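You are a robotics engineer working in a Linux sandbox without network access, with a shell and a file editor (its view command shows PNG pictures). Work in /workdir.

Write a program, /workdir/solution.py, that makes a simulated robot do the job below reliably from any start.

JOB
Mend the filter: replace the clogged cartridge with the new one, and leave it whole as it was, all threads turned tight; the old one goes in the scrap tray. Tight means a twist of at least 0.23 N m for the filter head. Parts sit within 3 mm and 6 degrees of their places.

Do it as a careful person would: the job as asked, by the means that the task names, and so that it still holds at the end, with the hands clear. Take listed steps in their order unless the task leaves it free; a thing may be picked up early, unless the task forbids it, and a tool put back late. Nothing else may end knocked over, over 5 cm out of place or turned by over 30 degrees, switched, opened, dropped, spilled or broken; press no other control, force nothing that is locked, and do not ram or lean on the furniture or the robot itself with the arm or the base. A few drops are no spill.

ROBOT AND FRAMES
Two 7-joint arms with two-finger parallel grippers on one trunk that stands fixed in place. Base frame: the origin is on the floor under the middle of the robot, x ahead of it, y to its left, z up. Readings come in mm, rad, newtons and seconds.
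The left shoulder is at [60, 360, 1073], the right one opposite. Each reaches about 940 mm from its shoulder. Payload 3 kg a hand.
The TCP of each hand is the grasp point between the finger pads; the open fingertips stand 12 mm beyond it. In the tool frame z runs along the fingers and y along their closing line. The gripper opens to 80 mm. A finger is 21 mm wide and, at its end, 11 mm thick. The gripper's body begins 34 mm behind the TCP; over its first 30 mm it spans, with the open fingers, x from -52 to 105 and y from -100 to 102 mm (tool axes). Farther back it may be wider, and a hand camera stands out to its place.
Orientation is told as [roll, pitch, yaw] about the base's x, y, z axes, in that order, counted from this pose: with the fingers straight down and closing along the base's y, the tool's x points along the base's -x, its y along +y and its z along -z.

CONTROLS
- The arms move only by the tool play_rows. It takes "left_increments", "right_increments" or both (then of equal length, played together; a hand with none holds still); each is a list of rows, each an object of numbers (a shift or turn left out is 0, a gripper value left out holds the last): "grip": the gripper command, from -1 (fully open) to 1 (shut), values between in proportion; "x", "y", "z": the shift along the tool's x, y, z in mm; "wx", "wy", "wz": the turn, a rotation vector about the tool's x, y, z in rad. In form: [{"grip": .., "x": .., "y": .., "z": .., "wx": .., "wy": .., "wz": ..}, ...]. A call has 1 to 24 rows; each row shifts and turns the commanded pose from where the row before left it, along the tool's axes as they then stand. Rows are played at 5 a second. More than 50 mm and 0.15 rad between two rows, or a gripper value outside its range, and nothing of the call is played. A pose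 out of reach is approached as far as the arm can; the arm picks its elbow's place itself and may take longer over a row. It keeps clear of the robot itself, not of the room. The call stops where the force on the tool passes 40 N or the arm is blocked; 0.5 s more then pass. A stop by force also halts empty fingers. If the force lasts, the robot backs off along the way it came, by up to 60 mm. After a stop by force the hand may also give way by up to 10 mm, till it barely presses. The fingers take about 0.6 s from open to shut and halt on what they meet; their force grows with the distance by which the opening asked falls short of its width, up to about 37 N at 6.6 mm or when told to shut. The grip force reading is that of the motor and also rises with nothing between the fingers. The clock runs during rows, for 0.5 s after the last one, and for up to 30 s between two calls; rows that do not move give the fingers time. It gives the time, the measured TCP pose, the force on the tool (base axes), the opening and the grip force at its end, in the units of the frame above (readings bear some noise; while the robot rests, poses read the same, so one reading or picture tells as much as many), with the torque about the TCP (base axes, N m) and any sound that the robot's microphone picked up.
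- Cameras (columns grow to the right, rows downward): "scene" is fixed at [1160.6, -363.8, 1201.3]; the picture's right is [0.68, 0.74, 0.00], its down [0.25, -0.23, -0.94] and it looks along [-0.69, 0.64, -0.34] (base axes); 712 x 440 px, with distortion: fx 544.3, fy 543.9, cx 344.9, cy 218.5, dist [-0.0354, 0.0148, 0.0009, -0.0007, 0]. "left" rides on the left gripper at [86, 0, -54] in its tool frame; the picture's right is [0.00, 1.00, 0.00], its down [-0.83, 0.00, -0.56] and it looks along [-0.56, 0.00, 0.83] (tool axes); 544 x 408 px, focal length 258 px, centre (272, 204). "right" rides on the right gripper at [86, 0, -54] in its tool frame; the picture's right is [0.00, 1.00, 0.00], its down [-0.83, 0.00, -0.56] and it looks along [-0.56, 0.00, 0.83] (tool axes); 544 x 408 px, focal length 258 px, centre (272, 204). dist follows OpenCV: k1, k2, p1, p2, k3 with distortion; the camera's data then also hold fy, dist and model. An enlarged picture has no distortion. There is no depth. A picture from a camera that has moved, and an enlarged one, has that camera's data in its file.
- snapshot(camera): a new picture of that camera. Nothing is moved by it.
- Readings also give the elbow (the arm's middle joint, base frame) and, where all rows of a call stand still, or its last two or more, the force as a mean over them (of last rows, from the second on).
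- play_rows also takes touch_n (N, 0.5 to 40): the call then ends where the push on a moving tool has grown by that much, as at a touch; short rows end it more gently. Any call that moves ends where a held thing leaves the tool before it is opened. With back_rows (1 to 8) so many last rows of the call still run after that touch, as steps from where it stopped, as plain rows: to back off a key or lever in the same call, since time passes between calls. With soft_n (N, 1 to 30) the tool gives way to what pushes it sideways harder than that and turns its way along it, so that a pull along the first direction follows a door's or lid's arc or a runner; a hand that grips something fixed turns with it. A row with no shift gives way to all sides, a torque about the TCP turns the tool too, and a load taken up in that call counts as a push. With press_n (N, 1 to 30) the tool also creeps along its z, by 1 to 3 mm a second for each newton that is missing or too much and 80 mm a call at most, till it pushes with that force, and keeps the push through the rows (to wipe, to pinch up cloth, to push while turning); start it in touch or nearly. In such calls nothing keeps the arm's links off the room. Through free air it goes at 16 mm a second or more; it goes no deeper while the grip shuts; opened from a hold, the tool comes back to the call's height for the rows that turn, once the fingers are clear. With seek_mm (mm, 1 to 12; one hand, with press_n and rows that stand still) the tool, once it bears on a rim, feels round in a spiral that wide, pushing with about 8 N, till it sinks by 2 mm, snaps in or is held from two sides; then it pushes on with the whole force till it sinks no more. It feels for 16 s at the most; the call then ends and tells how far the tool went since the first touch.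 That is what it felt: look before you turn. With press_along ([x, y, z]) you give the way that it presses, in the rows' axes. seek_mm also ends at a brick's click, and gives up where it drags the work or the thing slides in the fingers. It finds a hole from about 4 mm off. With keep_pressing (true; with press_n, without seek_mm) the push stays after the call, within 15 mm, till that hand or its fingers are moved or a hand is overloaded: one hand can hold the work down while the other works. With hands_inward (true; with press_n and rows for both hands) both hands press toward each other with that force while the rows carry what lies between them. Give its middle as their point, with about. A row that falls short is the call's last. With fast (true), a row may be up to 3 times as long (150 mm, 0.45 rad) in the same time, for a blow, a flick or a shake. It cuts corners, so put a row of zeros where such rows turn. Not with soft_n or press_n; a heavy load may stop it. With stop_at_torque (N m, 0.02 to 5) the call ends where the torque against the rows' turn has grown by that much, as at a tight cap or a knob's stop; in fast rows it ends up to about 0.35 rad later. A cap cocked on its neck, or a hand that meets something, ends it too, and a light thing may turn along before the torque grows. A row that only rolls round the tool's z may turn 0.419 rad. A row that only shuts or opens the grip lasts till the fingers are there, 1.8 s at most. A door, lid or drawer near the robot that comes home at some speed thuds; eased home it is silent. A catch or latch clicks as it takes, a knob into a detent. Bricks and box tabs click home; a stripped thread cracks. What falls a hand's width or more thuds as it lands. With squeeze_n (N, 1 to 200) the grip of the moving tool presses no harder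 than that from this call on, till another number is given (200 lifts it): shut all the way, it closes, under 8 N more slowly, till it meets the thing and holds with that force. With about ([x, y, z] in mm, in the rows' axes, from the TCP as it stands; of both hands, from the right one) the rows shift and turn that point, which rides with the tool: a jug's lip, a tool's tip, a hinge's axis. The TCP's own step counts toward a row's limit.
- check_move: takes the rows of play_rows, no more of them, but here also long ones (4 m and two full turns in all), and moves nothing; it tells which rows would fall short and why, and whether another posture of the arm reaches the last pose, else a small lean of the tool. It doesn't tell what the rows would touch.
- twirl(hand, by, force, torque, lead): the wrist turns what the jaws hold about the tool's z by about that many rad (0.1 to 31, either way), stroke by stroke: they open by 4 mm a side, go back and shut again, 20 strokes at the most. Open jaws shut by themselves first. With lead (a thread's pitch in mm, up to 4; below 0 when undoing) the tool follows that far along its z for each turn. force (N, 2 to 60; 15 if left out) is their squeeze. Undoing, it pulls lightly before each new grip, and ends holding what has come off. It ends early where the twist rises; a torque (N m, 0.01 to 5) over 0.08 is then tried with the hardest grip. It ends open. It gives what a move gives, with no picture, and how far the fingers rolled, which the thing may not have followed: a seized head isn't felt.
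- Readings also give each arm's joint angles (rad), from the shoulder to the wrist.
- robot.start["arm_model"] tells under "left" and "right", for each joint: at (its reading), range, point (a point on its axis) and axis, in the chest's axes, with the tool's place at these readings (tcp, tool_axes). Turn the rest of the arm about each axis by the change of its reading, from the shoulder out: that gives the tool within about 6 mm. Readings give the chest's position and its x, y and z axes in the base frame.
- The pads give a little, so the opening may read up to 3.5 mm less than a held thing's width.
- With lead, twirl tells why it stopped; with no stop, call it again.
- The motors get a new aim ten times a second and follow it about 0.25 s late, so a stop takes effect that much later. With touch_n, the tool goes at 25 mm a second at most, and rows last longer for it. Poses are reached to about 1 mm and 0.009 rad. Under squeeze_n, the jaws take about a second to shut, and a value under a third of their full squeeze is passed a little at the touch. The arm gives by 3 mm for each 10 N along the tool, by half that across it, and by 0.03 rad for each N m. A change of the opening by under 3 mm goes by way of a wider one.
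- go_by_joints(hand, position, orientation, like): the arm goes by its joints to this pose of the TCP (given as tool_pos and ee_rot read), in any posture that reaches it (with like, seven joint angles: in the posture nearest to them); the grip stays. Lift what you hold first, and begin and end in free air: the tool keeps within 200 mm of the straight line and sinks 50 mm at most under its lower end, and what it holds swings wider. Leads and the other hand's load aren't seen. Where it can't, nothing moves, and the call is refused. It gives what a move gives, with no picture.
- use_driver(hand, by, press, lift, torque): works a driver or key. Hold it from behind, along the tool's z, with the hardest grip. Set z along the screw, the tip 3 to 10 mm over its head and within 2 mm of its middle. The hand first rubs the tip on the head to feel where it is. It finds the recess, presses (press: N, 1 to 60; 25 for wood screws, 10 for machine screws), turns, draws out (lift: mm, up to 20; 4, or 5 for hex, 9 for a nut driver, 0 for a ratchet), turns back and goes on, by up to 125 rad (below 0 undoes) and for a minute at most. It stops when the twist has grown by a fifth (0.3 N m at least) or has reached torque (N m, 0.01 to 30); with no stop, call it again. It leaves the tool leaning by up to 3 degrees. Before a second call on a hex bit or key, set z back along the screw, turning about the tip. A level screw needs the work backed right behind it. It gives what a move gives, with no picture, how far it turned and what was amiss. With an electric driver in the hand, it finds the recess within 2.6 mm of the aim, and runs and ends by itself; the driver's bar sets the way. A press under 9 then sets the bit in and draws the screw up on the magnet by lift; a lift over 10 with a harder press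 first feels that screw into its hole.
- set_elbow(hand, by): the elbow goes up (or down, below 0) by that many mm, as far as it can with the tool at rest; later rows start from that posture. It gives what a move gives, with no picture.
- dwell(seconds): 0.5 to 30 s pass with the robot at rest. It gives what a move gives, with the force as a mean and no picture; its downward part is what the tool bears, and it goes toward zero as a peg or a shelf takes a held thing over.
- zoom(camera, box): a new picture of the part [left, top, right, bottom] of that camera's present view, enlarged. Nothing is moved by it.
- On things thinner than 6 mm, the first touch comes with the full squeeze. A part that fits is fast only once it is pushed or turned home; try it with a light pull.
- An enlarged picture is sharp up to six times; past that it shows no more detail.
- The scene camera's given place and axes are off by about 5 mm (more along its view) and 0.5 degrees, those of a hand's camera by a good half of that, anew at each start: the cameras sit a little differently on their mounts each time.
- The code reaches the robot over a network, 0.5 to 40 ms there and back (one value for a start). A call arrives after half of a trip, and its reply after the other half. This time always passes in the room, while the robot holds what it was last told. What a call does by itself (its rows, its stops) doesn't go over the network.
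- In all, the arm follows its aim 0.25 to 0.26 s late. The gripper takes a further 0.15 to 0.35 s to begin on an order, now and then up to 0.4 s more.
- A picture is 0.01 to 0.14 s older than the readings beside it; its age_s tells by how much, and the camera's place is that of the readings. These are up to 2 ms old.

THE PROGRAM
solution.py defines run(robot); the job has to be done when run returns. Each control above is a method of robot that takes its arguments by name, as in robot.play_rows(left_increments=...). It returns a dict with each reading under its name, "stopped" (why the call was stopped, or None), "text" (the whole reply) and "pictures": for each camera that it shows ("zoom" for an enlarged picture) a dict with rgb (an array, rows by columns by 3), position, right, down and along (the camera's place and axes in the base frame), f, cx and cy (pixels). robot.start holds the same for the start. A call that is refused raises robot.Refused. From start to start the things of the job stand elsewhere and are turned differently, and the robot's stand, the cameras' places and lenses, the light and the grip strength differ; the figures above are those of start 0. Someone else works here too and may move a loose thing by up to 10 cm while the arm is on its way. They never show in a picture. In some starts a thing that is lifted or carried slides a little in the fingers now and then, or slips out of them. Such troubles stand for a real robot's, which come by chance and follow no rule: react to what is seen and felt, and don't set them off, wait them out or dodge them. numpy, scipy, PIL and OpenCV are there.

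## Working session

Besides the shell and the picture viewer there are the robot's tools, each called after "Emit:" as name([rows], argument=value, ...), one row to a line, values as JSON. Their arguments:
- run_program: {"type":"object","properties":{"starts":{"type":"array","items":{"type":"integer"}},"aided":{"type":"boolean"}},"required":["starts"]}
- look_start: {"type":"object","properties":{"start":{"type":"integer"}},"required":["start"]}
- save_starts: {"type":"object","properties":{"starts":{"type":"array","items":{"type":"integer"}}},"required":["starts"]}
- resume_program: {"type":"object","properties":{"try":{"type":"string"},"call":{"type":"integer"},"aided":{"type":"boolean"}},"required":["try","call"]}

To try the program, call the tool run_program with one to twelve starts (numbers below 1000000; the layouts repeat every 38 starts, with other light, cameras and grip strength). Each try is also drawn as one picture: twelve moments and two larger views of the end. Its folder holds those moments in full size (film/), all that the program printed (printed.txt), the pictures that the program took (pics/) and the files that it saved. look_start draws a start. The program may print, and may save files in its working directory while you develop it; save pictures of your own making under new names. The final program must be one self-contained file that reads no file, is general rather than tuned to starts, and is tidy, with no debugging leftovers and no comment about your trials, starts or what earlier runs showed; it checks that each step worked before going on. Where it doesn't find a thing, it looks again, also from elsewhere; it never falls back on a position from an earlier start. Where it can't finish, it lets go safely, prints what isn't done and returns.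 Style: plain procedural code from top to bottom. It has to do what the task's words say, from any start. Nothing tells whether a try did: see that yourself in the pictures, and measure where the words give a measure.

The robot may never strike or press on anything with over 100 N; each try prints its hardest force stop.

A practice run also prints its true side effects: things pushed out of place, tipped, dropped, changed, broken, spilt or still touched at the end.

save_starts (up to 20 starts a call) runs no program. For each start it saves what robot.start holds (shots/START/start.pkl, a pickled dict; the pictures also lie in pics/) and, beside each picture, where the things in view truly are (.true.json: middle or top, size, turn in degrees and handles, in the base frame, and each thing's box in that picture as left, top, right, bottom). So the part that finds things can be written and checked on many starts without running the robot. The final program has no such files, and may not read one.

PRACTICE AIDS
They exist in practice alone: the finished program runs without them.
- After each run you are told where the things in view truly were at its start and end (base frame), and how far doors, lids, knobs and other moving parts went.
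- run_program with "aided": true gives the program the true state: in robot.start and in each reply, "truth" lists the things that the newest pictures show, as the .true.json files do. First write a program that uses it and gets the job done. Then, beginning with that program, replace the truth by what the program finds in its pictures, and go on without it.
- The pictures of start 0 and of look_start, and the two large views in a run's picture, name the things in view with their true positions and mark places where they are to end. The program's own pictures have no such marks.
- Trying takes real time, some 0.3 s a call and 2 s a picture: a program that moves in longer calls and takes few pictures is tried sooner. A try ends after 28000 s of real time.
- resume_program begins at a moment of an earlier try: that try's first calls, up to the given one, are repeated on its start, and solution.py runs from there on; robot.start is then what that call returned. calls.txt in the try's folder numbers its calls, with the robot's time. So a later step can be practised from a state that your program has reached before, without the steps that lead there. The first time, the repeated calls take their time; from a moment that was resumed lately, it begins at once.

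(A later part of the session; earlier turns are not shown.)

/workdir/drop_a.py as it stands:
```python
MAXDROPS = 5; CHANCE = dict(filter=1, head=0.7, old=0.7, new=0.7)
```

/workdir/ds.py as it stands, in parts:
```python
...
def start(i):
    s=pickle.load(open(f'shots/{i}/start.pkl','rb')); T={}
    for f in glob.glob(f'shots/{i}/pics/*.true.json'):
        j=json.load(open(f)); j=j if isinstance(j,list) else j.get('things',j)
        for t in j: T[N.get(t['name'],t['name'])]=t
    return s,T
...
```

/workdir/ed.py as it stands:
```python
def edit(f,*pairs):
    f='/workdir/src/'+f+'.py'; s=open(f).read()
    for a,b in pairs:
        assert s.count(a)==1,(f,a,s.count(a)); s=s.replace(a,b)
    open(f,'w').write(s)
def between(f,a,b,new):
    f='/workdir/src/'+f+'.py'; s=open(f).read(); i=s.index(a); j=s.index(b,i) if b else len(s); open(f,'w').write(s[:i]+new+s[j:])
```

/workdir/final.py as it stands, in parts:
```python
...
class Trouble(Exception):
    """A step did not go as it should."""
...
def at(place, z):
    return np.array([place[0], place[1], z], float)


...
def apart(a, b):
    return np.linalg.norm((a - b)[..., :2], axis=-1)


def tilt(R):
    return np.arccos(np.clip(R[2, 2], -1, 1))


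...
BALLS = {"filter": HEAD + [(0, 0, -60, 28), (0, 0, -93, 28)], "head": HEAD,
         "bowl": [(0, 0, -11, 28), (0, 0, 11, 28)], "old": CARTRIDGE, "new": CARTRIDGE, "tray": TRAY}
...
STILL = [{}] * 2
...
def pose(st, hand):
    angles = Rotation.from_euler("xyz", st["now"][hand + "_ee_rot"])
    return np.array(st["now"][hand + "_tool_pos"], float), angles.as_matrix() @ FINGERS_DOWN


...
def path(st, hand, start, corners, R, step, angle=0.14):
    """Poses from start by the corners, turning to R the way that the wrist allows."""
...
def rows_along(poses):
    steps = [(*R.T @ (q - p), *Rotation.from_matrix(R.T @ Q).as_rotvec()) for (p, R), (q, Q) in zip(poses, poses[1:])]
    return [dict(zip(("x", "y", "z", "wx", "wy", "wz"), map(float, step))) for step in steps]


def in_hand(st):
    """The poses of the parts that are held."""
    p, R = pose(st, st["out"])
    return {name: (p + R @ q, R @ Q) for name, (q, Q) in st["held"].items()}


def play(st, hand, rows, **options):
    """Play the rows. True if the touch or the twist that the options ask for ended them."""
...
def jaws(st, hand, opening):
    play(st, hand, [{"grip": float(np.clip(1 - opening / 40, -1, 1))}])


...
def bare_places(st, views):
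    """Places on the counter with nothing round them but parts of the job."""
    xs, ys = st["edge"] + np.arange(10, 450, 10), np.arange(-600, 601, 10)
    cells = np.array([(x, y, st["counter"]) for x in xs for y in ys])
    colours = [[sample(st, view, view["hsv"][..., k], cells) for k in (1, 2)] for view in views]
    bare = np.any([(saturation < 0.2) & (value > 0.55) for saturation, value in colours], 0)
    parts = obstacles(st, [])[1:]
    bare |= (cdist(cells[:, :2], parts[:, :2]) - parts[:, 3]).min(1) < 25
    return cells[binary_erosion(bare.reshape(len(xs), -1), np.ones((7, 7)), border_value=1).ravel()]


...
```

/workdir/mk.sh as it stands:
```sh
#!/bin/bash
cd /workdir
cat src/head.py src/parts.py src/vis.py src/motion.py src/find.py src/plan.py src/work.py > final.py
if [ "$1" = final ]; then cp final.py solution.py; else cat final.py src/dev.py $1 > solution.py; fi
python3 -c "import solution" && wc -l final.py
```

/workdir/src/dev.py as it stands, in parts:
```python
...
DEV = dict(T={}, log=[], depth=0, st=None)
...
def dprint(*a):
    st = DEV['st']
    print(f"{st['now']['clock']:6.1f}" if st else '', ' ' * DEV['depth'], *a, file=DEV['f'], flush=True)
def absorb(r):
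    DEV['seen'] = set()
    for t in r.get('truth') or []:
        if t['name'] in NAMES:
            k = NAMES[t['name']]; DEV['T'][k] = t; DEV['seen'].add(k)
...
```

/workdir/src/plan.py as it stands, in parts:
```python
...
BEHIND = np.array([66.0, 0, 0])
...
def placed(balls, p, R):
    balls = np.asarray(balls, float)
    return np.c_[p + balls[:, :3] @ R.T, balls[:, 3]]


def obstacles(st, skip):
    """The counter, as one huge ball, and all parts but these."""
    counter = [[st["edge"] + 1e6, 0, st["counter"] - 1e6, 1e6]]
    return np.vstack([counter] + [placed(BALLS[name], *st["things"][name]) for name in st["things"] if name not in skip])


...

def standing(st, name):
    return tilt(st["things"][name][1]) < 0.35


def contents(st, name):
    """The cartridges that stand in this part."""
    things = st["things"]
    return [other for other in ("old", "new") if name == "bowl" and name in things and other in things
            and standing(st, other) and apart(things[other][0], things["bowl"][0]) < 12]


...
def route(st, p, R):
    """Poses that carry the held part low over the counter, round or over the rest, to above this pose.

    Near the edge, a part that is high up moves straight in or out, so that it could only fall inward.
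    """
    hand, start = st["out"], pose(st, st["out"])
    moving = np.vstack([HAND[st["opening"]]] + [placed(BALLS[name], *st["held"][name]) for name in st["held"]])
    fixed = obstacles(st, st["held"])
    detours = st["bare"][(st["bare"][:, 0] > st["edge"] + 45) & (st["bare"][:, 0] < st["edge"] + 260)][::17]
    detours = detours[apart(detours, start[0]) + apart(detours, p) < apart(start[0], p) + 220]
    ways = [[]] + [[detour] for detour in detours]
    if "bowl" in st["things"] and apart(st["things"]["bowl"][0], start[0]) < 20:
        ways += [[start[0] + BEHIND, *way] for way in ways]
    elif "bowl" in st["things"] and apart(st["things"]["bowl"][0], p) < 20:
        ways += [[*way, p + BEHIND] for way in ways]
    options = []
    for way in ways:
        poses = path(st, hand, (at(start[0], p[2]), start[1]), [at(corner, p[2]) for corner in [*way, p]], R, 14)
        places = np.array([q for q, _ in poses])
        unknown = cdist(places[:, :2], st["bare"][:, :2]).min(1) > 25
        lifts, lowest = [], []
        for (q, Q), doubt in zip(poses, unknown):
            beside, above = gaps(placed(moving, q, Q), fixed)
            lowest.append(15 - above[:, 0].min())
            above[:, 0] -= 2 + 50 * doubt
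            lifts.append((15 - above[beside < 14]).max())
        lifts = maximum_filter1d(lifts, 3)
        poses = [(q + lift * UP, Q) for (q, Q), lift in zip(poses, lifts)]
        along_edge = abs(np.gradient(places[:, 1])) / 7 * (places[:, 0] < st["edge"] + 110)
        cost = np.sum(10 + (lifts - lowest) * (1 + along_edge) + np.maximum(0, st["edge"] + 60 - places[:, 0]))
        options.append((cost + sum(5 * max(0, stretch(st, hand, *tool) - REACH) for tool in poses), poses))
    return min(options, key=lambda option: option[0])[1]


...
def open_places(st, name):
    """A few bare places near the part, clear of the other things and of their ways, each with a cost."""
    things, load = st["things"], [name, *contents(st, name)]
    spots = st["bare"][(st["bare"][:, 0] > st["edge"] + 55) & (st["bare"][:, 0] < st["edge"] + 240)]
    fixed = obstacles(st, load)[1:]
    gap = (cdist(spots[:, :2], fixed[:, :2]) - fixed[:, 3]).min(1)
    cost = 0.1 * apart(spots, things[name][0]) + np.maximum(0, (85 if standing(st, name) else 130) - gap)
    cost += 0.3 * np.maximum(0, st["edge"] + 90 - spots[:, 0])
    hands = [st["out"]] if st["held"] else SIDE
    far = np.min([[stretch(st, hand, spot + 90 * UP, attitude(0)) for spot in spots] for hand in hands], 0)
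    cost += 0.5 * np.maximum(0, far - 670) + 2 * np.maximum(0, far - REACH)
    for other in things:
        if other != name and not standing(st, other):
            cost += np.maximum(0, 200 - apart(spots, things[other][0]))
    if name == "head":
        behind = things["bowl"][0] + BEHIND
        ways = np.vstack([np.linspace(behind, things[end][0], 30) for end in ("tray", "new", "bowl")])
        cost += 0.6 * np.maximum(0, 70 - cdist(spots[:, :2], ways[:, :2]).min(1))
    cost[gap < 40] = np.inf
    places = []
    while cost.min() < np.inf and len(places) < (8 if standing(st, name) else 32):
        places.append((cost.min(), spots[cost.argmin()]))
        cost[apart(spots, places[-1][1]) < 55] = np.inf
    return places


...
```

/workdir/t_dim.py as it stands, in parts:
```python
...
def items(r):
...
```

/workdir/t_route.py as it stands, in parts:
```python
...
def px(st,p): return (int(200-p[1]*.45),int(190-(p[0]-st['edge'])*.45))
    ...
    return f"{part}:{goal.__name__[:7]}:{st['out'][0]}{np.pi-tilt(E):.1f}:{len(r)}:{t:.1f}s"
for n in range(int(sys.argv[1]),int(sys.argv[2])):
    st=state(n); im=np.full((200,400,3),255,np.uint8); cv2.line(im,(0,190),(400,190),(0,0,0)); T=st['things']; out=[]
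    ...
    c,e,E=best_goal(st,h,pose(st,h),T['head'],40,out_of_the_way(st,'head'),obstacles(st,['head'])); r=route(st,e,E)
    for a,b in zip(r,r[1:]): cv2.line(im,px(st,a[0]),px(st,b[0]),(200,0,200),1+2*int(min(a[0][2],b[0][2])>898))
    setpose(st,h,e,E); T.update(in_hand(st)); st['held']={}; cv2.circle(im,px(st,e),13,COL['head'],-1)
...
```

View /workdir/v/r0.png

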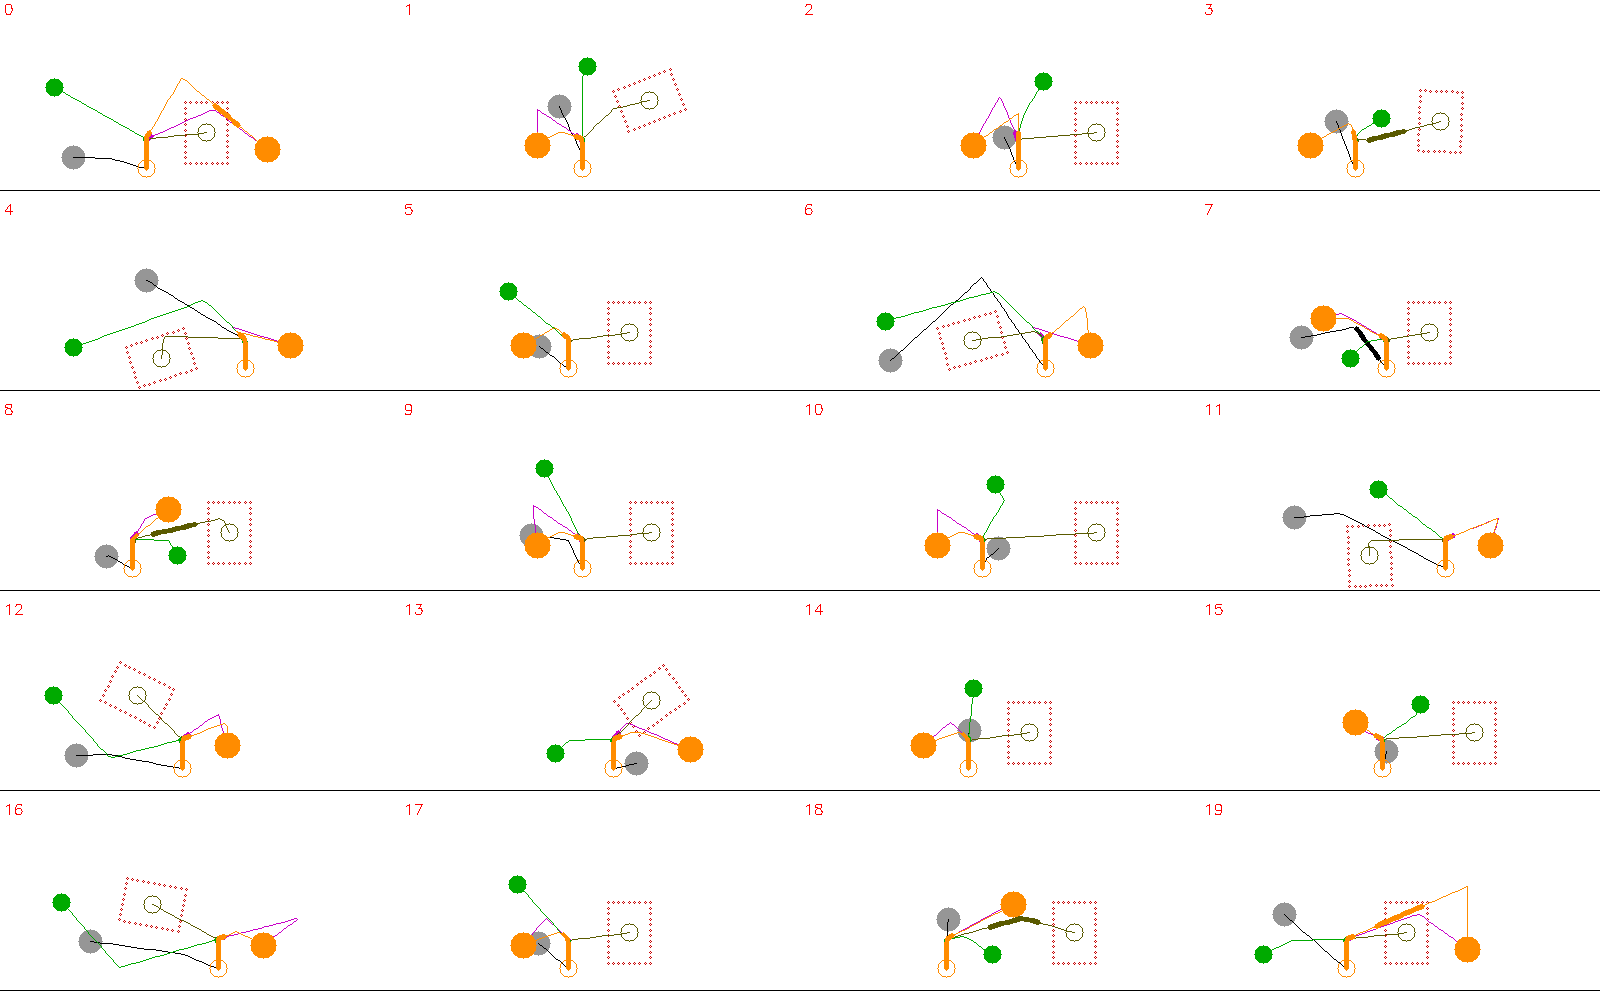

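```bash
cd /workdir && python3 - <<'E'
from ed import *
between('plan','    ways = [[]] + [[detour]','        places = np.array','''    ways = [[]] + [[detour] for detour in detours]
    courses = [[([*way, p], R)] for way in ways]
    if "bowl" in st["things"] and apart(st["things"]["bowl"][0], start[0]) < 20:
        courses += [[([start[0] + BEHIND], start[1]), ([*way, p], R)] for way in ways]
    elif "bowl" in st["things"] and apart(st["things"]["bowl"][0], p) < 20:
        courses += [[([*way, p + BEHIND], R), ([p], R)] for way in ways]
    options = []
    for course in courses:
        poses = [(at(start[0], p[2]), start[1])]
        for corners, Q in course:
            poses += path(st, hand, poses[-1], [at(corner, p[2]) for corner in corners], Q, 14)[1:]
''')
edit('plan',('''        cost += 0.6 * np.maximum(0, 70 - cdist(spots[:, :2], ways[:, :2]).min(1))
''','''        cost += 0.6 * np.maximum(0, 70 - cdist(spots[:, :2], ways[:, :2]).min(1))
        cost += 0.3 * sum(np.maximum(0, 32 - clearance(between, fixed)) for between in np.linspace(behind, spots, 8))
'''),('''    gap = (cdist(spots[:, :2], fixed[:, :2]) - fixed[:, 3]).min(1)
''','''    gap = clearance(spots, fixed)
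'''),('''def standing(st''','''def clearance(places, fixed):
    return (cdist(places[:, :2], fixed[:, :2]) - fixed[:, 3]).min(1)


def standing(st'''))
edit('find',('''    parts = obstacles(st, [])[1:]
    bare |= (cdist(cells[:, :2], parts[:, :2]) - parts[:, 3]).min(1) < 25
''','''    bare |= clearance(cells, obstacles(st, [])[1:]) < 25
'''))
E
./mk.sh; python3 t_route.py 0 20 > /tmp/a.txt & python3 t_route.py 20 38 > /tmp/b.txt; wait; cat /tmp/a.txt /tmp/b.txt | grep -c head; python3 -c "
import cv2,numpy as np
cv2.imwrite('v/a.png',cv2.resize(np.vstack([cv2.imread('v/r0.png'),cv2.imread('v/r20.png')]),None,fx=.85,fy=.85,interpolation=cv2.INTER_AREA))"
```

```text
1371 final.py
38
```

View /workdir/v/a.png

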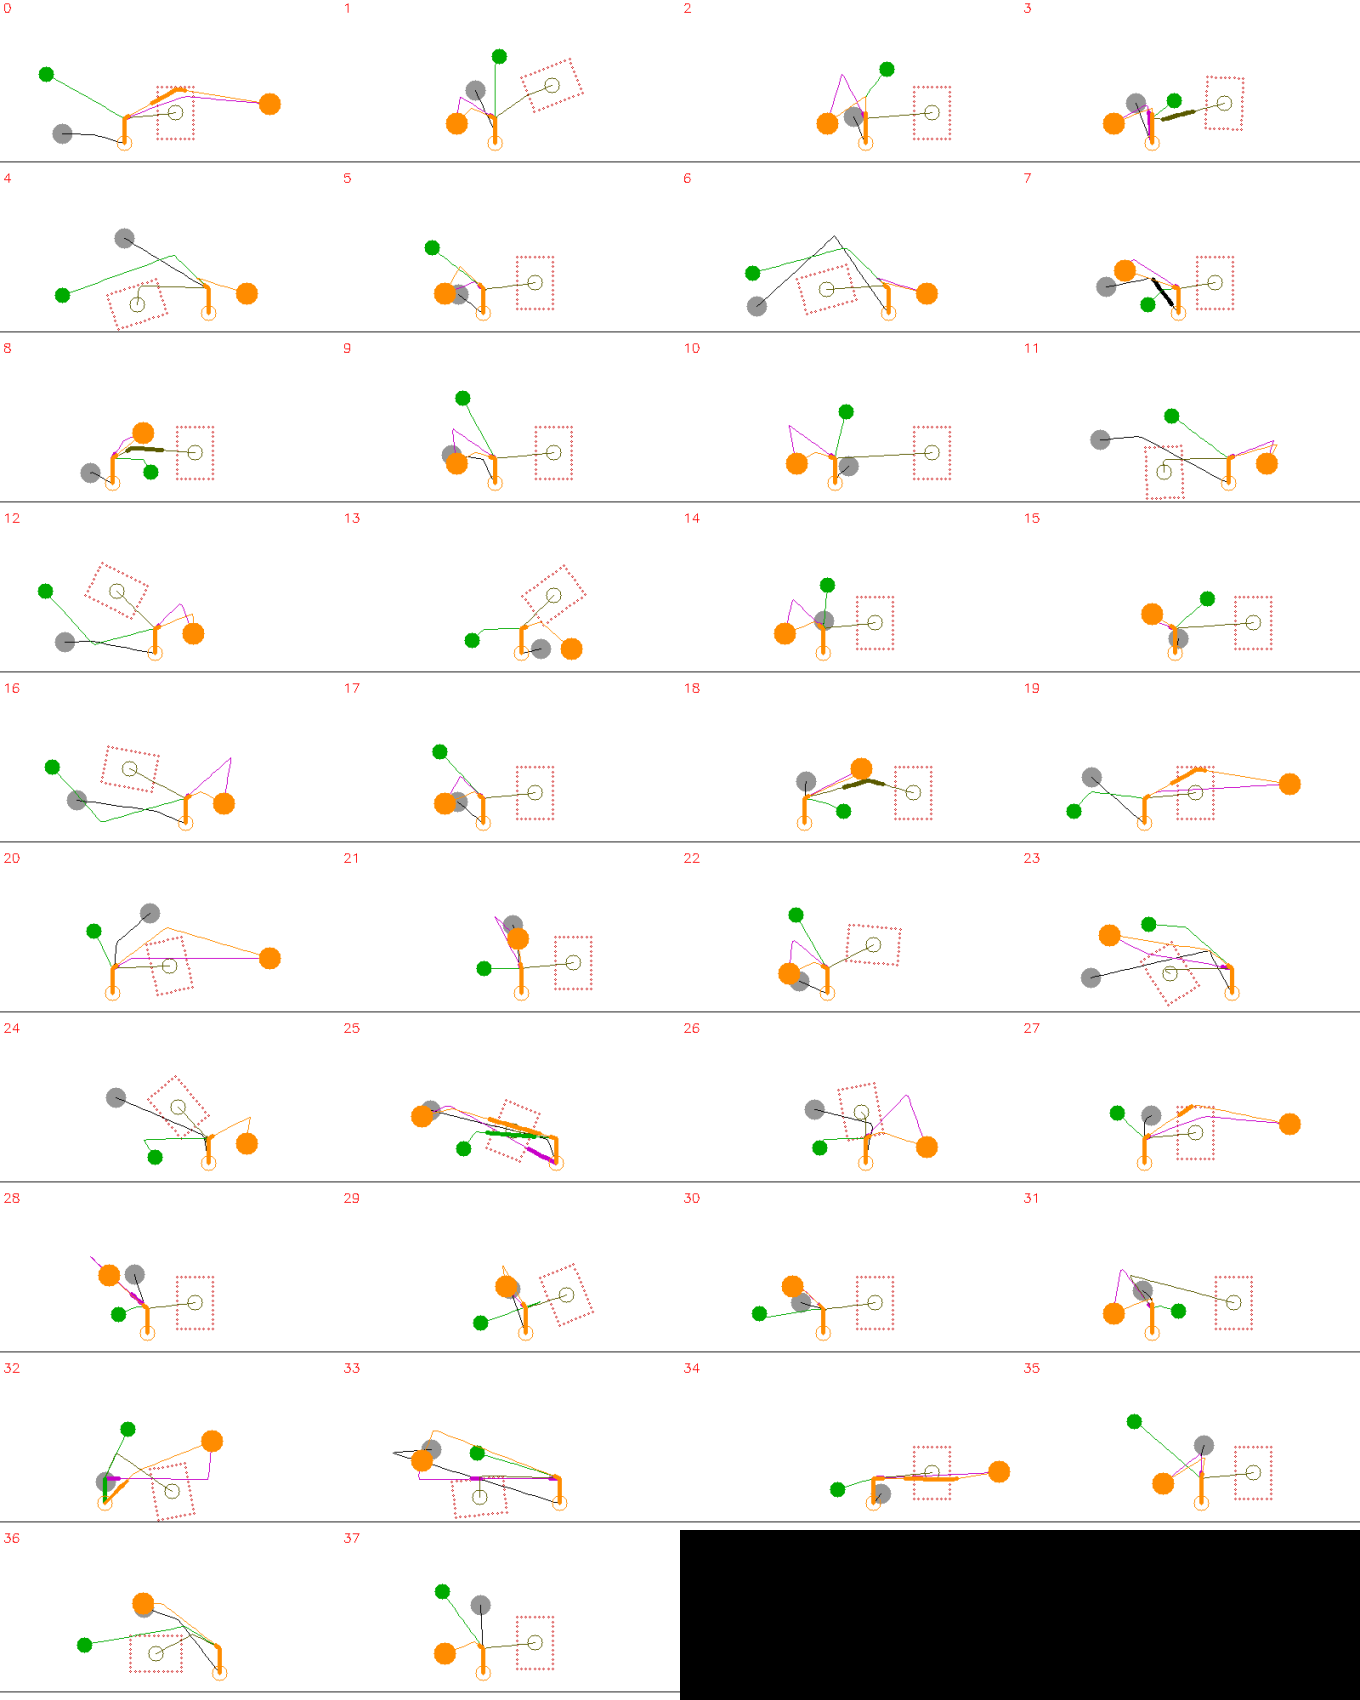

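```bash
cd /workdir && python3 - <<'E'
from ed import *
edit('plan',('''    cost = 0.1 * apart(spots, things[name][0]) + np.maximum(0, (85 if standing(st, name) else 130) - gap)
''','''    cost = 0.15 * apart(spots, things[name][0]) + np.maximum(0, (60 if standing(st, name) else 130) - gap)
'''),('''        if other != name and not standing(st, other):
            cost += np.maximum(0, 200 - apart(spots, things[other][0]))
''','''        if other not in load:
            cost += np.maximum(0, (105 if standing(st, other) else 200) - apart(spots, things[other][0]))
'''),('cost += 0.3 * sum(np.maximum(0, 32','cost += 0.5 * sum(np.maximum(0, 32'),('0.6 * np.maximum(0, 70 - cdist','0.6 * np.maximum(0, 66 - cdist'))
s=open('t_route.py').read()
s=s.replace("    for a,b in zip(r,r[1:]): cv2.line(im,px(st,a[0]),px(st,b[0]),(200,0,200)","    out.append(f\"[{st['edge']:.0f} y{p[1]:.0f} {h[0]} park {e[:2]} c{c:.0f}]\")\n    for a,b in zip(r,r[1:]): cv2.line(im,px(st,a[0]),px(st,b[0]),(200,0,200)")
s=s.replace("for n in range(int(sys.argv[1]),int(sys.argv[2])):","for n in (range(int(sys.argv[1]),int(sys.argv[2])) if len(sys.argv)==3 else map(int,sys.argv[1:])):")
open('t_route.py','w').write(s)
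E
./mk.sh; python3 t_route.py 0 19 20 23 25 27 32 33 34 13 3 8 | cut -c1-150
```

```text
1371 final.py
0 filter:at_the_:l0.0:13:0.3s [583 y120 r park [ 733. -260.] c123] old:in_the_:r0.0:16:0.7s new:in_the_:l0.0:23:1.1s head:on_the_:r0.0:35:2.0s
19 filter:at_the_:l0.0:15:0.3s [583 y120 r park [ 733. -260.] c124] old:in_the_:r0.0:16:0.7s new:in_the_:l0.0:21:0.8s head:on_the_:r0.0:35:2.0s
20 filter:at_the_:l0.3:19:0.4s [533 y150 r park [683. 120.] c86] old:in_the_:r0.0:17:0.8s new:in_the_:l0.0:21:0.6s head:on_the_:l0.0:12:0.4s
23 filter:at_the_:l0.0:33:0.7s [583 y-110 l park [713. -50.] c89] old:in_the_:l0.0:21:0.6s new:in_the_:l0.2:25:1.3s head:on_the_:r0.0:18:0.5s
25 filter:at_the_:l0.2:29:0.7s [633 y-120 l park [803. 230.] c126] old:in_the_:l0.2:15:0.6s new:in_the_:l0.2:25:1.0s head:on_the_:l0.3:32:1.8s
27 filter:at_the_:l0.0:11:0.3s [583 y120 r park [ 733. -260.] c126] old:in_the_:r0.0:16:0.7s new:in_the_:l0.0:13:0.5s head:on_the_:r0.0:36:1.9s
32 filter:at_the_:l0.0:6:0.1s [583 y170 r park [793. -70.] c104] old:in_the_:l0.0:24:0.7s new:in_the_:l0.2:17:0.8s head:on_the_:r0.0:23:1.3s
33 filter:at_the_:l0.0:42:0.8s [583 y-130 l park [703. -50.] c68] old:in_the_:l0.0:24:0.7s new:in_the_:l0.0:23:1.1s head:on_the_:l0.0:12:0.5s
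34 filter:at_the_:r0.0:4:0.1s [683 y-60 r park [ 813. -330.] c125] old:in_the_:r0.0:18:0.7s new:in_the_:r0.3:13:0.4s head:on_the_:r0.0:26:1.4s
13 filter:at_the_:r0.0:5:0.1s [633 y-30 r park [ 693. -140.] c52] old:in_the_:r0.2:15:0.8s new:in_the_:l0.0:16:0.6s head:on_the_:r0.0:16:0.3s
3 filter:at_the_:l0.0:10:0.2s [533 y100 l park [653. 180.] c36] old:in_the_:l0.0:20:0.9s new:in_the_:l0.0:12:0.6s head:on_the_:l0.0:14:0.4s
8 filter:at_the_:l0.0:7:0.1s [533 y150 r park [713.  50.] c58] old:in_the_:r0.0:22:1.0s new:in_the_:r0.0:15:0.3s head:on_the_:r0.0:15:0.7s
```

```bash
cd /workdir && python3 - <<'E'
from ed import *
edit('plan',('''        options.append((cost + sum(5 * max''','''        cost += 0.5 * apart(places[1:], places[:-1]).sum()
        options.append((cost + sum(5 * max'''))
E
cat > drop.py <<'E'

import random
_carry = carry
DROPS = dict(n=0, per={}, rng=None, bad=0)
def carry(st, p, R):
    name = next(iter(st['held']))
    rng = DROPS['rng'] = DROPS['rng'] or random.Random(int(1000 * st['home'][0][0]))
    hand = st["out"]
    poses = [pose(st, hand)]
    for number, (q, Q) in enumerate(route(st, p, R)):
        poses += path(st, hand, poses[-1], [q], Q, 15 if number else 10)[1:]
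        if number == 0:
            poses += poses[-1:]
    rows = rows_along(poses)
    clear = np.array([min(placed(BALLS[name], q + Q @ st['held'][name][0], Q @ st['held'][name][1]) @ [0, 0, 1, -1]) - st['counter'] for q, Q in poses[1:]])
    bowl = st['things'].get('bowl', st['things'].get('filter'))[0]
    off = [apart(q + Q @ st['held'][name][0], bowl) for q, Q in poses[1:]]
    high = [i for i in range(len(rows)) if clear[i] > 50 and i > 2 and off[i] > 8]
    key = name + ('2' if name == 'head' and 'new' in contents(st, 'bowl') else '')
    k = DROPS['per'].get(key, 0)
    if name == 'filter' and k < CHANCE.get('filter', 0):
        DROPS['per'][key] = k + 1
        a = rng.uniform(0, 2 * np.pi)
        rows = [{'z': -12}] * 2 + [{'wx': 0.1 * float(np.cos(a)), 'wy': 0.1 * float(np.sin(a))} for _ in range(6)] + [{'grip': -1}]
        held, st['held'] = st['held'], {}
        play(st, hand, rows + STILL); play(st, hand, [{'z': -30}, {'z': -30}] + STILL)
        jaws(st, hand, 0)
        dprint('DROP filter', a)
        raise Trouble('dropped by the test')
    if high and k < CHANCE.get(key, 0) and tilt(st['things'][name][1]) < 0.3:
        DROPS['per'][key] = k + 1
        i = rng.choice(high)
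        rows = rows[:i + 1]; rows[max(0, i - 1)]['grip'] = float(1 - st['opening'] / 40)
        held, st['held'] = st['held'], {}
        play(st, hand, rows + STILL)
        st['held'] = held; st['things'].update(in_hand(st)); st['held'] = {}
        jaws(st, hand, 0); st['now'] = st['robot'].dwell(seconds=3)
        r = st['robot'].snapshot(camera='scene'); absorb(r)
        dprint('DROP', key, 'off', round(off[i]), 'clear', round(clear[i]), 'bowl', bowl[:2], '->', ' | '.join(f"{k} {np.array(t['centre']) - at(bowl, 780)} t{t['tilt']}" for k, t in DEV['T'].items() if k in DEV['seen'] and (k == name or t['tilt'] > 5)))
        raise Trouble('dropped by the test')
    play(st, hand, rows + STILL)
def screw_on(st):
    raise SystemError('end of test')
_adv2 = _adv; _lo = look_over
def advance(st):
    if st['now']['clock'] > 1500: raise SystemError('too long')
    try: r = _adv2(st); DROPS['bad'] = 0; return r
    except Trouble as e:
        DROPS['bad'] += 'by the test' not in str(e) and 'slipped' not in str(e)
        if DROPS['bad'] > 2: raise SystemError('stuck')
        raise
def look_over(st):
    try: _lo(st)
    except Lost:
        raise SystemError('lost')
E
echo "CHANCE = dict(head=1, old=2, new=1, head2=1)" > drop_a.py; cat drop_a.py drop.py > x.py; ./mk.sh x.py
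```

```text
1372 final.py
```

Emit:
run_program(starts=[1,11,32,33,34,35,36,37], aided=true)

```text
start 1: the program ran to its end; ended at 652 s after 364 calls; force stops 0; side effects: sf head is still touched; picture: runs/021_start1/film.png
truly, at the start (base frame, mm): filter bowl middle [769.0, 91.0, 819.0], turned -71.0 degrees; new cartridge middle [858.0, 28.0, 830.0], turned -85.0 degrees; filter head middle [769.0, 91.0, 879.0], turned -71.0 degrees; tray top [782.0, -110.0, 784.0], turned 111.0 degrees; scrap tray middle [782.0, -110.0, 792.0], turned 111.0 degrees
truly, at the end (base frame, mm): filter bowl middle [637.0, 41.0, 819.0], turned -70.0 degrees; new cartridge middle [834.0, 55.0, 801.0], turned -57.0 degrees; filter head middle [708.0, 52.0, 814.0], turned 18.0 degrees; clogged cartridge middle [782.0, -113.0, 834.0], turned -71.0 degrees; tray top [782.0, -110.0, 784.0], turned 111.0 degrees; scrap tray middle [782.0, -110.0, 792.0], turned 111.0 degrees; hairbrush middle [1010.0, 129.0, 800.0], turned 172.0 degrees; lid middle [930.0, 250.0, 828.0], turned -90.0 degrees; body butter jar middle [930.0, 250.0, 805.0], turned -90.0 degrees; face cloth middle [1051.0, -169.0, 783.0]; right upper drawer middle [764.0, 300.0, 633.0], slid to 0.0 (shut 0.0, open 410.0); toothbrush middle [990.0, 360.0, 788.0], turned 8.0 degrees; cotton bud middle [1125.0, 234.0, 786.0], turned 0.0 degrees; cotton bud middle [1127.0, 240.0, 786.0], turned 0.0 degrees; cotton bud middle [1123.0, 246.0, 786.0], turned 0.0 degrees; cotton bud middle [1125.0, 251.0, 786.0], turned 0.0 degrees
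truly, parts that move: right upper drawer slides from 0 (shut) to 410 (open) mm: 0 at the start, 0 to 0 on the way, 0 at the end; counter cupboard door turns from 0 (shut) to 105 (open) degrees: 0 at the start, 0 to 0 on the way, 0 at the end
Trouble: dropped by the test
Trouble: dropped by the test
Trouble: dropped by the test
Trouble: dropped by the test
Trouble: the new cartridge isn't felt where it was seen
Trouble: the hand met something over the new cartridge
CRASH run
    try: _run(robot)
         ~~~~^^^^^^^
  File "solution.py", line 1355, in run
    if not advance(st):
           ~~~~~~~^^^^
  File "solution.py", line 1533, in advance
    if DROPS['bad'] > 2: raise SystemError('stuck')
                         ^^^^^^^^^^^^^^^^^^^^^^^^^^
SystemError: stuck

start 11: the program ran to its end; ended at 548 s after 297 calls; force stops 0; side effects: sf old on the floor; sf old was dropped, not set down; picture: runs/021_start11/film.png
truly, at the start (base frame, mm): filter bowl middle [844.0, 235.0, 819.0], turned -53.0 degrees; new cartridge middle [907.0, 47.0, 830.0], turned 56.0 degrees; filter head middle [844.0, 235.0, 879.0], turned -53.0 degrees; tray top [759.0, 67.0, 784.0], turned -178.0 degrees; scrap tray middle [759.0, 67.0, 792.0], turned -178.0 degrees
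truly, at the end (base frame, mm): filter bowl middle [733.0, -100.0, 819.0], turned -53.0 degrees; new cartridge middle [907.0, 47.0, 830.0], turned 56.0 degrees; filter head middle [803.0, -220.0, 814.0], turned -30.0 degrees; tray top [759.0, 67.0, 784.0], turned -178.0 degrees; scrap tray middle [759.0, 67.0, 792.0], turned -178.0 degrees
truly, parts that move: right upper drawer slides from 0 (shut) to 410 (open) mm: 0 at the start, 0 to 0 on the way, 0 at the end; counter cupboard door turns from 0 (shut) to 105 (open) degrees: 0 at the start, 0 to 0 on the way, 0 at the end
Trouble: dropped by the test
Trouble: dropped by the test
Trouble: nothing bears the clogged cartridge
Trouble: there is no way to take the new cartridge
CRASH run
    try: _run(robot)
         ~~~~^^^^^^^
  File "solution.py", line 1355, in run
    if not advance(st):
           ~~~~~~~^^^^
  File "solution.py", line 1533, in advance
    if DROPS['bad'] > 2: raise SystemError('stuck')
                         ^^^^^^^^^^^^^^^^^^^^^^^^^^
SystemError: stuck

start 32: the program ran to its end; ended at 712 s after 411 calls; force stops 0; side effects: none; picture: runs/021_start32/film.png
truly, at the start (base frame, mm): filter bowl middle [687.0, 168.0, 819.0], turned -95.0 degrees; new cartridge middle [824.0, 110.0, 830.0], turned -101.0 degrees; filter head middle [687.0, 168.0, 879.0], turned -95.0 degrees; tray top [661.0, -5.0, 784.0], turned -170.0 degrees; scrap tray middle [661.0, -5.0, 792.0], turned -170.0 degrees
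truly, at the end (base frame, mm): filter bowl middle [632.0, 166.0, 819.0], turned -96.0 degrees; filter head middle [632.0, 166.0, 887.0], turned -95.0 degrees; clogged cartridge middle [660.0, -4.0, 805.0], turned 100.0 degrees; tray top [661.0, -5.0, 784.0], turned -170.0 degrees; scrap tray middle [661.0, -5.0, 792.0], turned -170.0 degrees; lid middle [930.0, 350.0, 828.0], turned -90.0 degrees; body butter jar middle [930.0, 350.0, 805.0], turned -90.0 degrees; hairbrush middle [1010.0, 229.0, 800.0], turned 172.0 degrees; right upper drawer middle [764.0, 400.0, 633.0], slid to 0.0 (shut 0.0, open 410.0)
truly, parts that move: right upper drawer slides from 0 (shut) to 410 (open) mm: 0 at the start, 0 to 0 on the way, 0 at the end; counter cupboard door turns from 0 (shut) to 105 (open) degrees: 0 at the start, 0 to 0 on the way, 0 at the end
Trouble: dropped by the test
Trouble: dropped by the test
Trouble: dropped by the test
Trouble: the hand met something over the new cartridge
Trouble: dropped by the test
CRASH ile "solution.py", line 1530, in advance
    try: r = _adv2(st); DROPS['bad'] = 0; return r
             ~~~~~^^^^
  File "solution.py", line 1278, in advance
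    screw_on(st)
    ~~~~~~~~^^^^
  File "solution.py", line 1526, in screw_on
    raise SystemError('end of test')
SystemError: end of test

start 33: the program ran to its end; ended at 377 s after 178 calls; force stops 0; side effects: sf head on the floor; picture: runs/021_start33/film.png
truly, at the start (base frame, mm): filter bowl middle [771.0, 205.0, 819.0], turned -81.0 degrees; new cartridge middle [762.0, 86.0, 830.0], turned 63.0 degrees; filter head middle [771.0, 205.0, 879.0], turned -81.0 degrees; tray top [647.0, 80.0, 784.0], turned -84.0 degrees; scrap tray middle [647.0, 80.0, 792.0], turned -84.0 degrees
truly, at the end (base frame, mm): filter bowl middle [630.0, -126.0, 819.0], turned -81.0 degrees; new cartridge middle [762.0, 86.0, 830.0], turned 63.0 degrees; filter head middle [836.0, -502.0, 27.0], turned -143.0 degrees; clogged cartridge middle [630.0, -125.0, 835.0], turned -79.0 degrees; tray top [647.0, 80.0, 784.0], turned -84.0 degrees; scrap tray middle [647.0, 80.0, 792.0], turned -84.0 degrees; lid middle [930.0, 450.0, 828.0], turned -90.0 degrees; body butter jar middle [930.0, 450.0, 805.0], turned -90.0 degrees
truly, parts that move: right upper drawer slides from 0 (shut) to 410 (open) mm: 0 at the start, 0 to 0 on the way, 0 at the end; counter cupboard door turns from 0 (shut) to 105 (open) degrees: 0 at the start, 0 to 0 on the way, 0 at the end
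Trouble: dropped by the test
CRASH n occurred:

Traceback (most recent call last):
  File "solution.py", line 1477, in run
    try: _run(robot)
         ~~~~^^^^^^^
  File "solution.py", line 1354, in run
    look_over(st)
    ~~~~~~~~~^^^^
  File "solution.py", line 1538, in look_over
    raise SystemError('lost')
SystemError: lost

start 34: the program ran to its end; ended at 556 s after 318 calls; force stops 0; side effects: sf bowl is still touched; sf old was dropped, not set down; picture: runs/021_start34/film.png
truly, at the start (base frame, mm): filter bowl middle [755.0, -82.0, 819.0], turned -68.0 degrees; new cartridge middle [767.0, 33.0, 830.0], turned 87.0 degrees; filter head middle [755.0, -82.0, 879.0], turned -68.0 degrees; tray top [810.0, -215.0, 784.0], turned 0.0 degrees; scrap tray middle [810.0, -215.0, 792.0], turned 0.0 degrees
truly, at the end (base frame, mm): filter bowl middle [738.0, -74.0, 819.0], turned 93.0 degrees; new cartridge middle [776.0, 180.0, 830.0], turned 87.0 degrees; filter head middle [814.0, -326.0, 814.0], turned -68.0 degrees; clogged cartridge middle [851.0, -12.0, 801.0], turned 147.0 degrees; tray top [810.0, -215.0, 784.0], turned 0.0 degrees; scrap tray middle [810.0, -215.0, 792.0], turned 0.0 degrees; hairbrush middle [1110.0, 129.0, 800.0], turned 172.0 degrees; lid middle [1030.0, 250.0, 828.0], turned -90.0 degrees; body butter jar middle [1030.0, 250.0, 805.0], turned -90.0 degrees; face cloth middle [1151.0, -169.0, 783.0]; counter cupboard door middle [694.0, -161.0, 536.0], turned to 0.0 degrees (shut 0.0, open 105.0)
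truly, parts that move: counter cupboard door turns from 0 (shut) to 105 (open) degrees: 0 at the start, 0 to 0 on the way, 0 at the end; right upper drawer slides from 0 (shut) to 410 (open) mm: 0 at the start, 0 to 0 on the way, 0 at the end
Trouble: stopped in row 7 (right hand): the held thing left the tool; the commanded pose is now the measured one
Trouble: dropped by the test
Trouble: the hand met something over the clogged cartridge
Trouble: the hand met something over the clogged cartridge
CRASH run
    try: _run(robot)
         ~~~~^^^^^^^
  File "solution.py", line 1355, in run
    if not advance(st):
           ~~~~~~~^^^^
  File "solution.py", line 1533, in advance
    if DROPS['bad'] > 2: raise SystemError('stuck')
                         ^^^^^^^^^^^^^^^^^^^^^^^^^^
SystemError: stuck

start 35: the program ran to its end; ended at 1520 s after 957 calls; force stops 1, the hardest at 40 N; side effects: none; picture: runs/021_start35/film.png
truly, at the start (base frame, mm): filter bowl middle [782.0, -37.0, 819.0], turned -40.0 degrees; new cartridge middle [845.0, 145.0, 830.0], turned 92.0 degrees; filter head middle [782.0, -37.0, 879.0], turned -40.0 degrees; tray top [710.0, -165.0, 784.0], turned 0.0 degrees; scrap tray middle [710.0, -165.0, 792.0], turned 0.0 degrees; lid middle [930.0, 300.0, 828.0], turned -90.0 degrees; body butter jar middle [930.0, 300.0, 805.0], turned -90.0 degrees
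truly, at the end (base frame, mm): filter bowl middle [626.0, 44.0, 819.0], turned 3.0 degrees; new cartridge middle [845.0, 145.0, 830.0], turned 92.0 degrees; filter head middle [678.0, 220.0, 807.0], turned 77.0 degrees; clogged cartridge middle [626.0, 45.0, 835.0], turned 3.0 degrees; tray top [710.0, -165.0, 784.0], turned 0.0 degrees; scrap tray middle [710.0, -165.0, 792.0], turned 0.0 degrees; lid middle [930.0, 300.0, 828.0], turned -90.0 degrees; hairbrush middle [1010.0, 179.0, 800.0], turned 172.0 degrees; body butter jar middle [930.0, 300.0, 805.0], turned -90.0 degrees
truly, parts that move: counter cupboard door turns from 0 (shut) to 105 (open) degrees: 0 at the start, 0 to 0 on the way, 0 at the end; right upper drawer slides from 0 (shut) to 410 (open) mm: 0 at the start, 0 to 0 on the way, 0 at the end
Trouble: dropped by the test
Trouble: the filter head isn't where it was
Trouble: the filter head isn't where it was
Trouble: the filter head isn't where it was
Trouble: the filter head isn't where it was
Trouble: the filter head isn't where it was
Trouble: the filter head isn't where it was
Trouble: the filter head isn't where it was
Trouble: a part slipped out of the fingers
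Trouble: the filter head isn't where it was
Trouble: the filter head isn't where it was
Trouble: the filter head isn't where it was
Trouble: a part slipped out of the fingers
Trouble: the filter head isn't where it was
Trouble: the filter head isn't where it was
Trouble: the filter head isn't where it was
Trouble: the filter head isn't where it was
Trouble: the filter head isn't where it was
Trouble: the filter head isn't where it was
Trouble: the filter head isn't where it was
CRASH        ~~~~^^^^^^^
  File "solution.py", line 1355, in run
    if not advance(st):
           ~~~~~~~^^^^
  File "solution.py", line 1529, in advance
    if st['now']['clock'] > 1500: raise SystemError('too long')
                                  ^^^^^^^^^^^^^^^^^^^^^^^^^^^^^
SystemError: too long

start 36: the program ran to its end; ended at 670 s after 339 calls; force stops 0; side effects: none; picture: runs/021_start36/film.png
truly, at the start (base frame, mm): filter bowl middle [751.0, 68.0, 819.0], turned -30.0 degrees; new cartridge middle [655.0, 223.0, 830.0], turned -78.0 degrees; filter head middle [751.0, 68.0, 879.0], turned -30.0 degrees; tray top [632.0, 36.0, 784.0], turned -90.0 degrees; scrap tray middle [632.0, 36.0, 792.0], turned -90.0 degrees; lid middle [880.0, 350.0, 828.0], turned -90.0 degrees; body butter jar middle [880.0, 350.0, 805.0], turned -90.0 degrees
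truly, at the end (base frame, mm): filter bowl middle [576.0, -126.0, 819.0], turned -30.0 degrees; new cartridge middle [654.0, -139.0, 826.0], turned -115.0 degrees; filter head middle [879.0, -223.0, 808.0], turned -64.0 degrees; clogged cartridge middle [629.0, 33.0, 805.0], turned 0.0 degrees; tray top [632.0, 36.0, 784.0], turned -90.0 degrees; lid middle [880.0, 350.0, 828.0], turned -90.0 degrees; body butter jar middle [880.0, 350.0, 805.0], turned -90.0 degrees; scrap tray middle [632.0, 36.0, 792.0], turned -90.0 degrees
truly, parts that move: counter cupboard door turns from 0 (shut) to 105 (open) degrees: 0 at the start, 0 to 0 on the way, 0 at the end; right upper drawer slides from 0 (shut) to 410 (open) mm: 0 at the start, 0 to 0 on the way, 0 at the end
Trouble: dropped by the test
Trouble: the filter head isn't where it was
Trouble: dropped by the test
Trouble: dropped by the test
CRASH n occurred:

Traceback (most recent call last):
  File "solution.py", line 1477, in run
    try: _run(robot)
         ~~~~^^^^^^^
  File "solution.py", line 1354, in run
    look_over(st)
    ~~~~~~~~~^^^^
  File "solution.py", line 1538, in look_over
    raise SystemError('lost')
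SystemError: lost

start 37: the program ran to its end; ended at 750 s after 422 calls; force stops 0; side effects: sf bowl on the floor; picture: runs/021_start37/film.png
truly, at the start (base frame, mm): filter bowl middle [808.0, 77.0, 819.0], turned -22.0 degrees; new cartridge middle [844.0, 177.0, 830.0], turned -123.0 degrees; filter head middle [808.0, 77.0, 879.0], turned -22.0 degrees; tray top [710.0, -65.0, 784.0], turned 0.0 degrees; scrap tray middle [710.0, -65.0, 792.0], turned 0.0 degrees
truly, at the end (base frame, mm): new cartridge middle [633.0, 81.0, 830.0], turned -155.0 degrees; filter head middle [705.0, 72.0, 814.0], turned 7.0 degrees; clogged cartridge middle [709.0, -62.0, 834.0], turned -22.0 degrees; tray top [710.0, -65.0, 784.0], turned 0.0 degrees; lid middle [930.0, 400.0, 828.0], turned -90.0 degrees; body butter jar middle [930.0, 400.0, 805.0], turned -90.0 degrees
truly, parts that move: counter cupboard door turns from 0 (shut) to 105 (open) degrees: 0 at the start, 0 to 0 on the way, 0 at the end; right upper drawer slides from 0 (shut) to 410 (open) mm: 0 at the start, 0 to 0 on the way, 0 at the end
Trouble: dropped by the test
Trouble: dropped by the test
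Trouble: dropped by the test
Trouble: dropped by the test
Trouble: a part slipped out of the fingers
Trouble: the new cartridge isn't felt where it was seen
Trouble: the bowl isn't where it was
CRASH n occurred:

Traceback (most recent call last):
  File "solution.py", line 1477, in run
    try: _run(robot)
         ~~~~^^^^^^^
  File "solution.py", line 1354, in run
    look_over(st)
    ~~~~~~~~~^^^^
  File "solution.py", line 1538, in look_over
    raise SystemError('lost')
SystemError: lost
```

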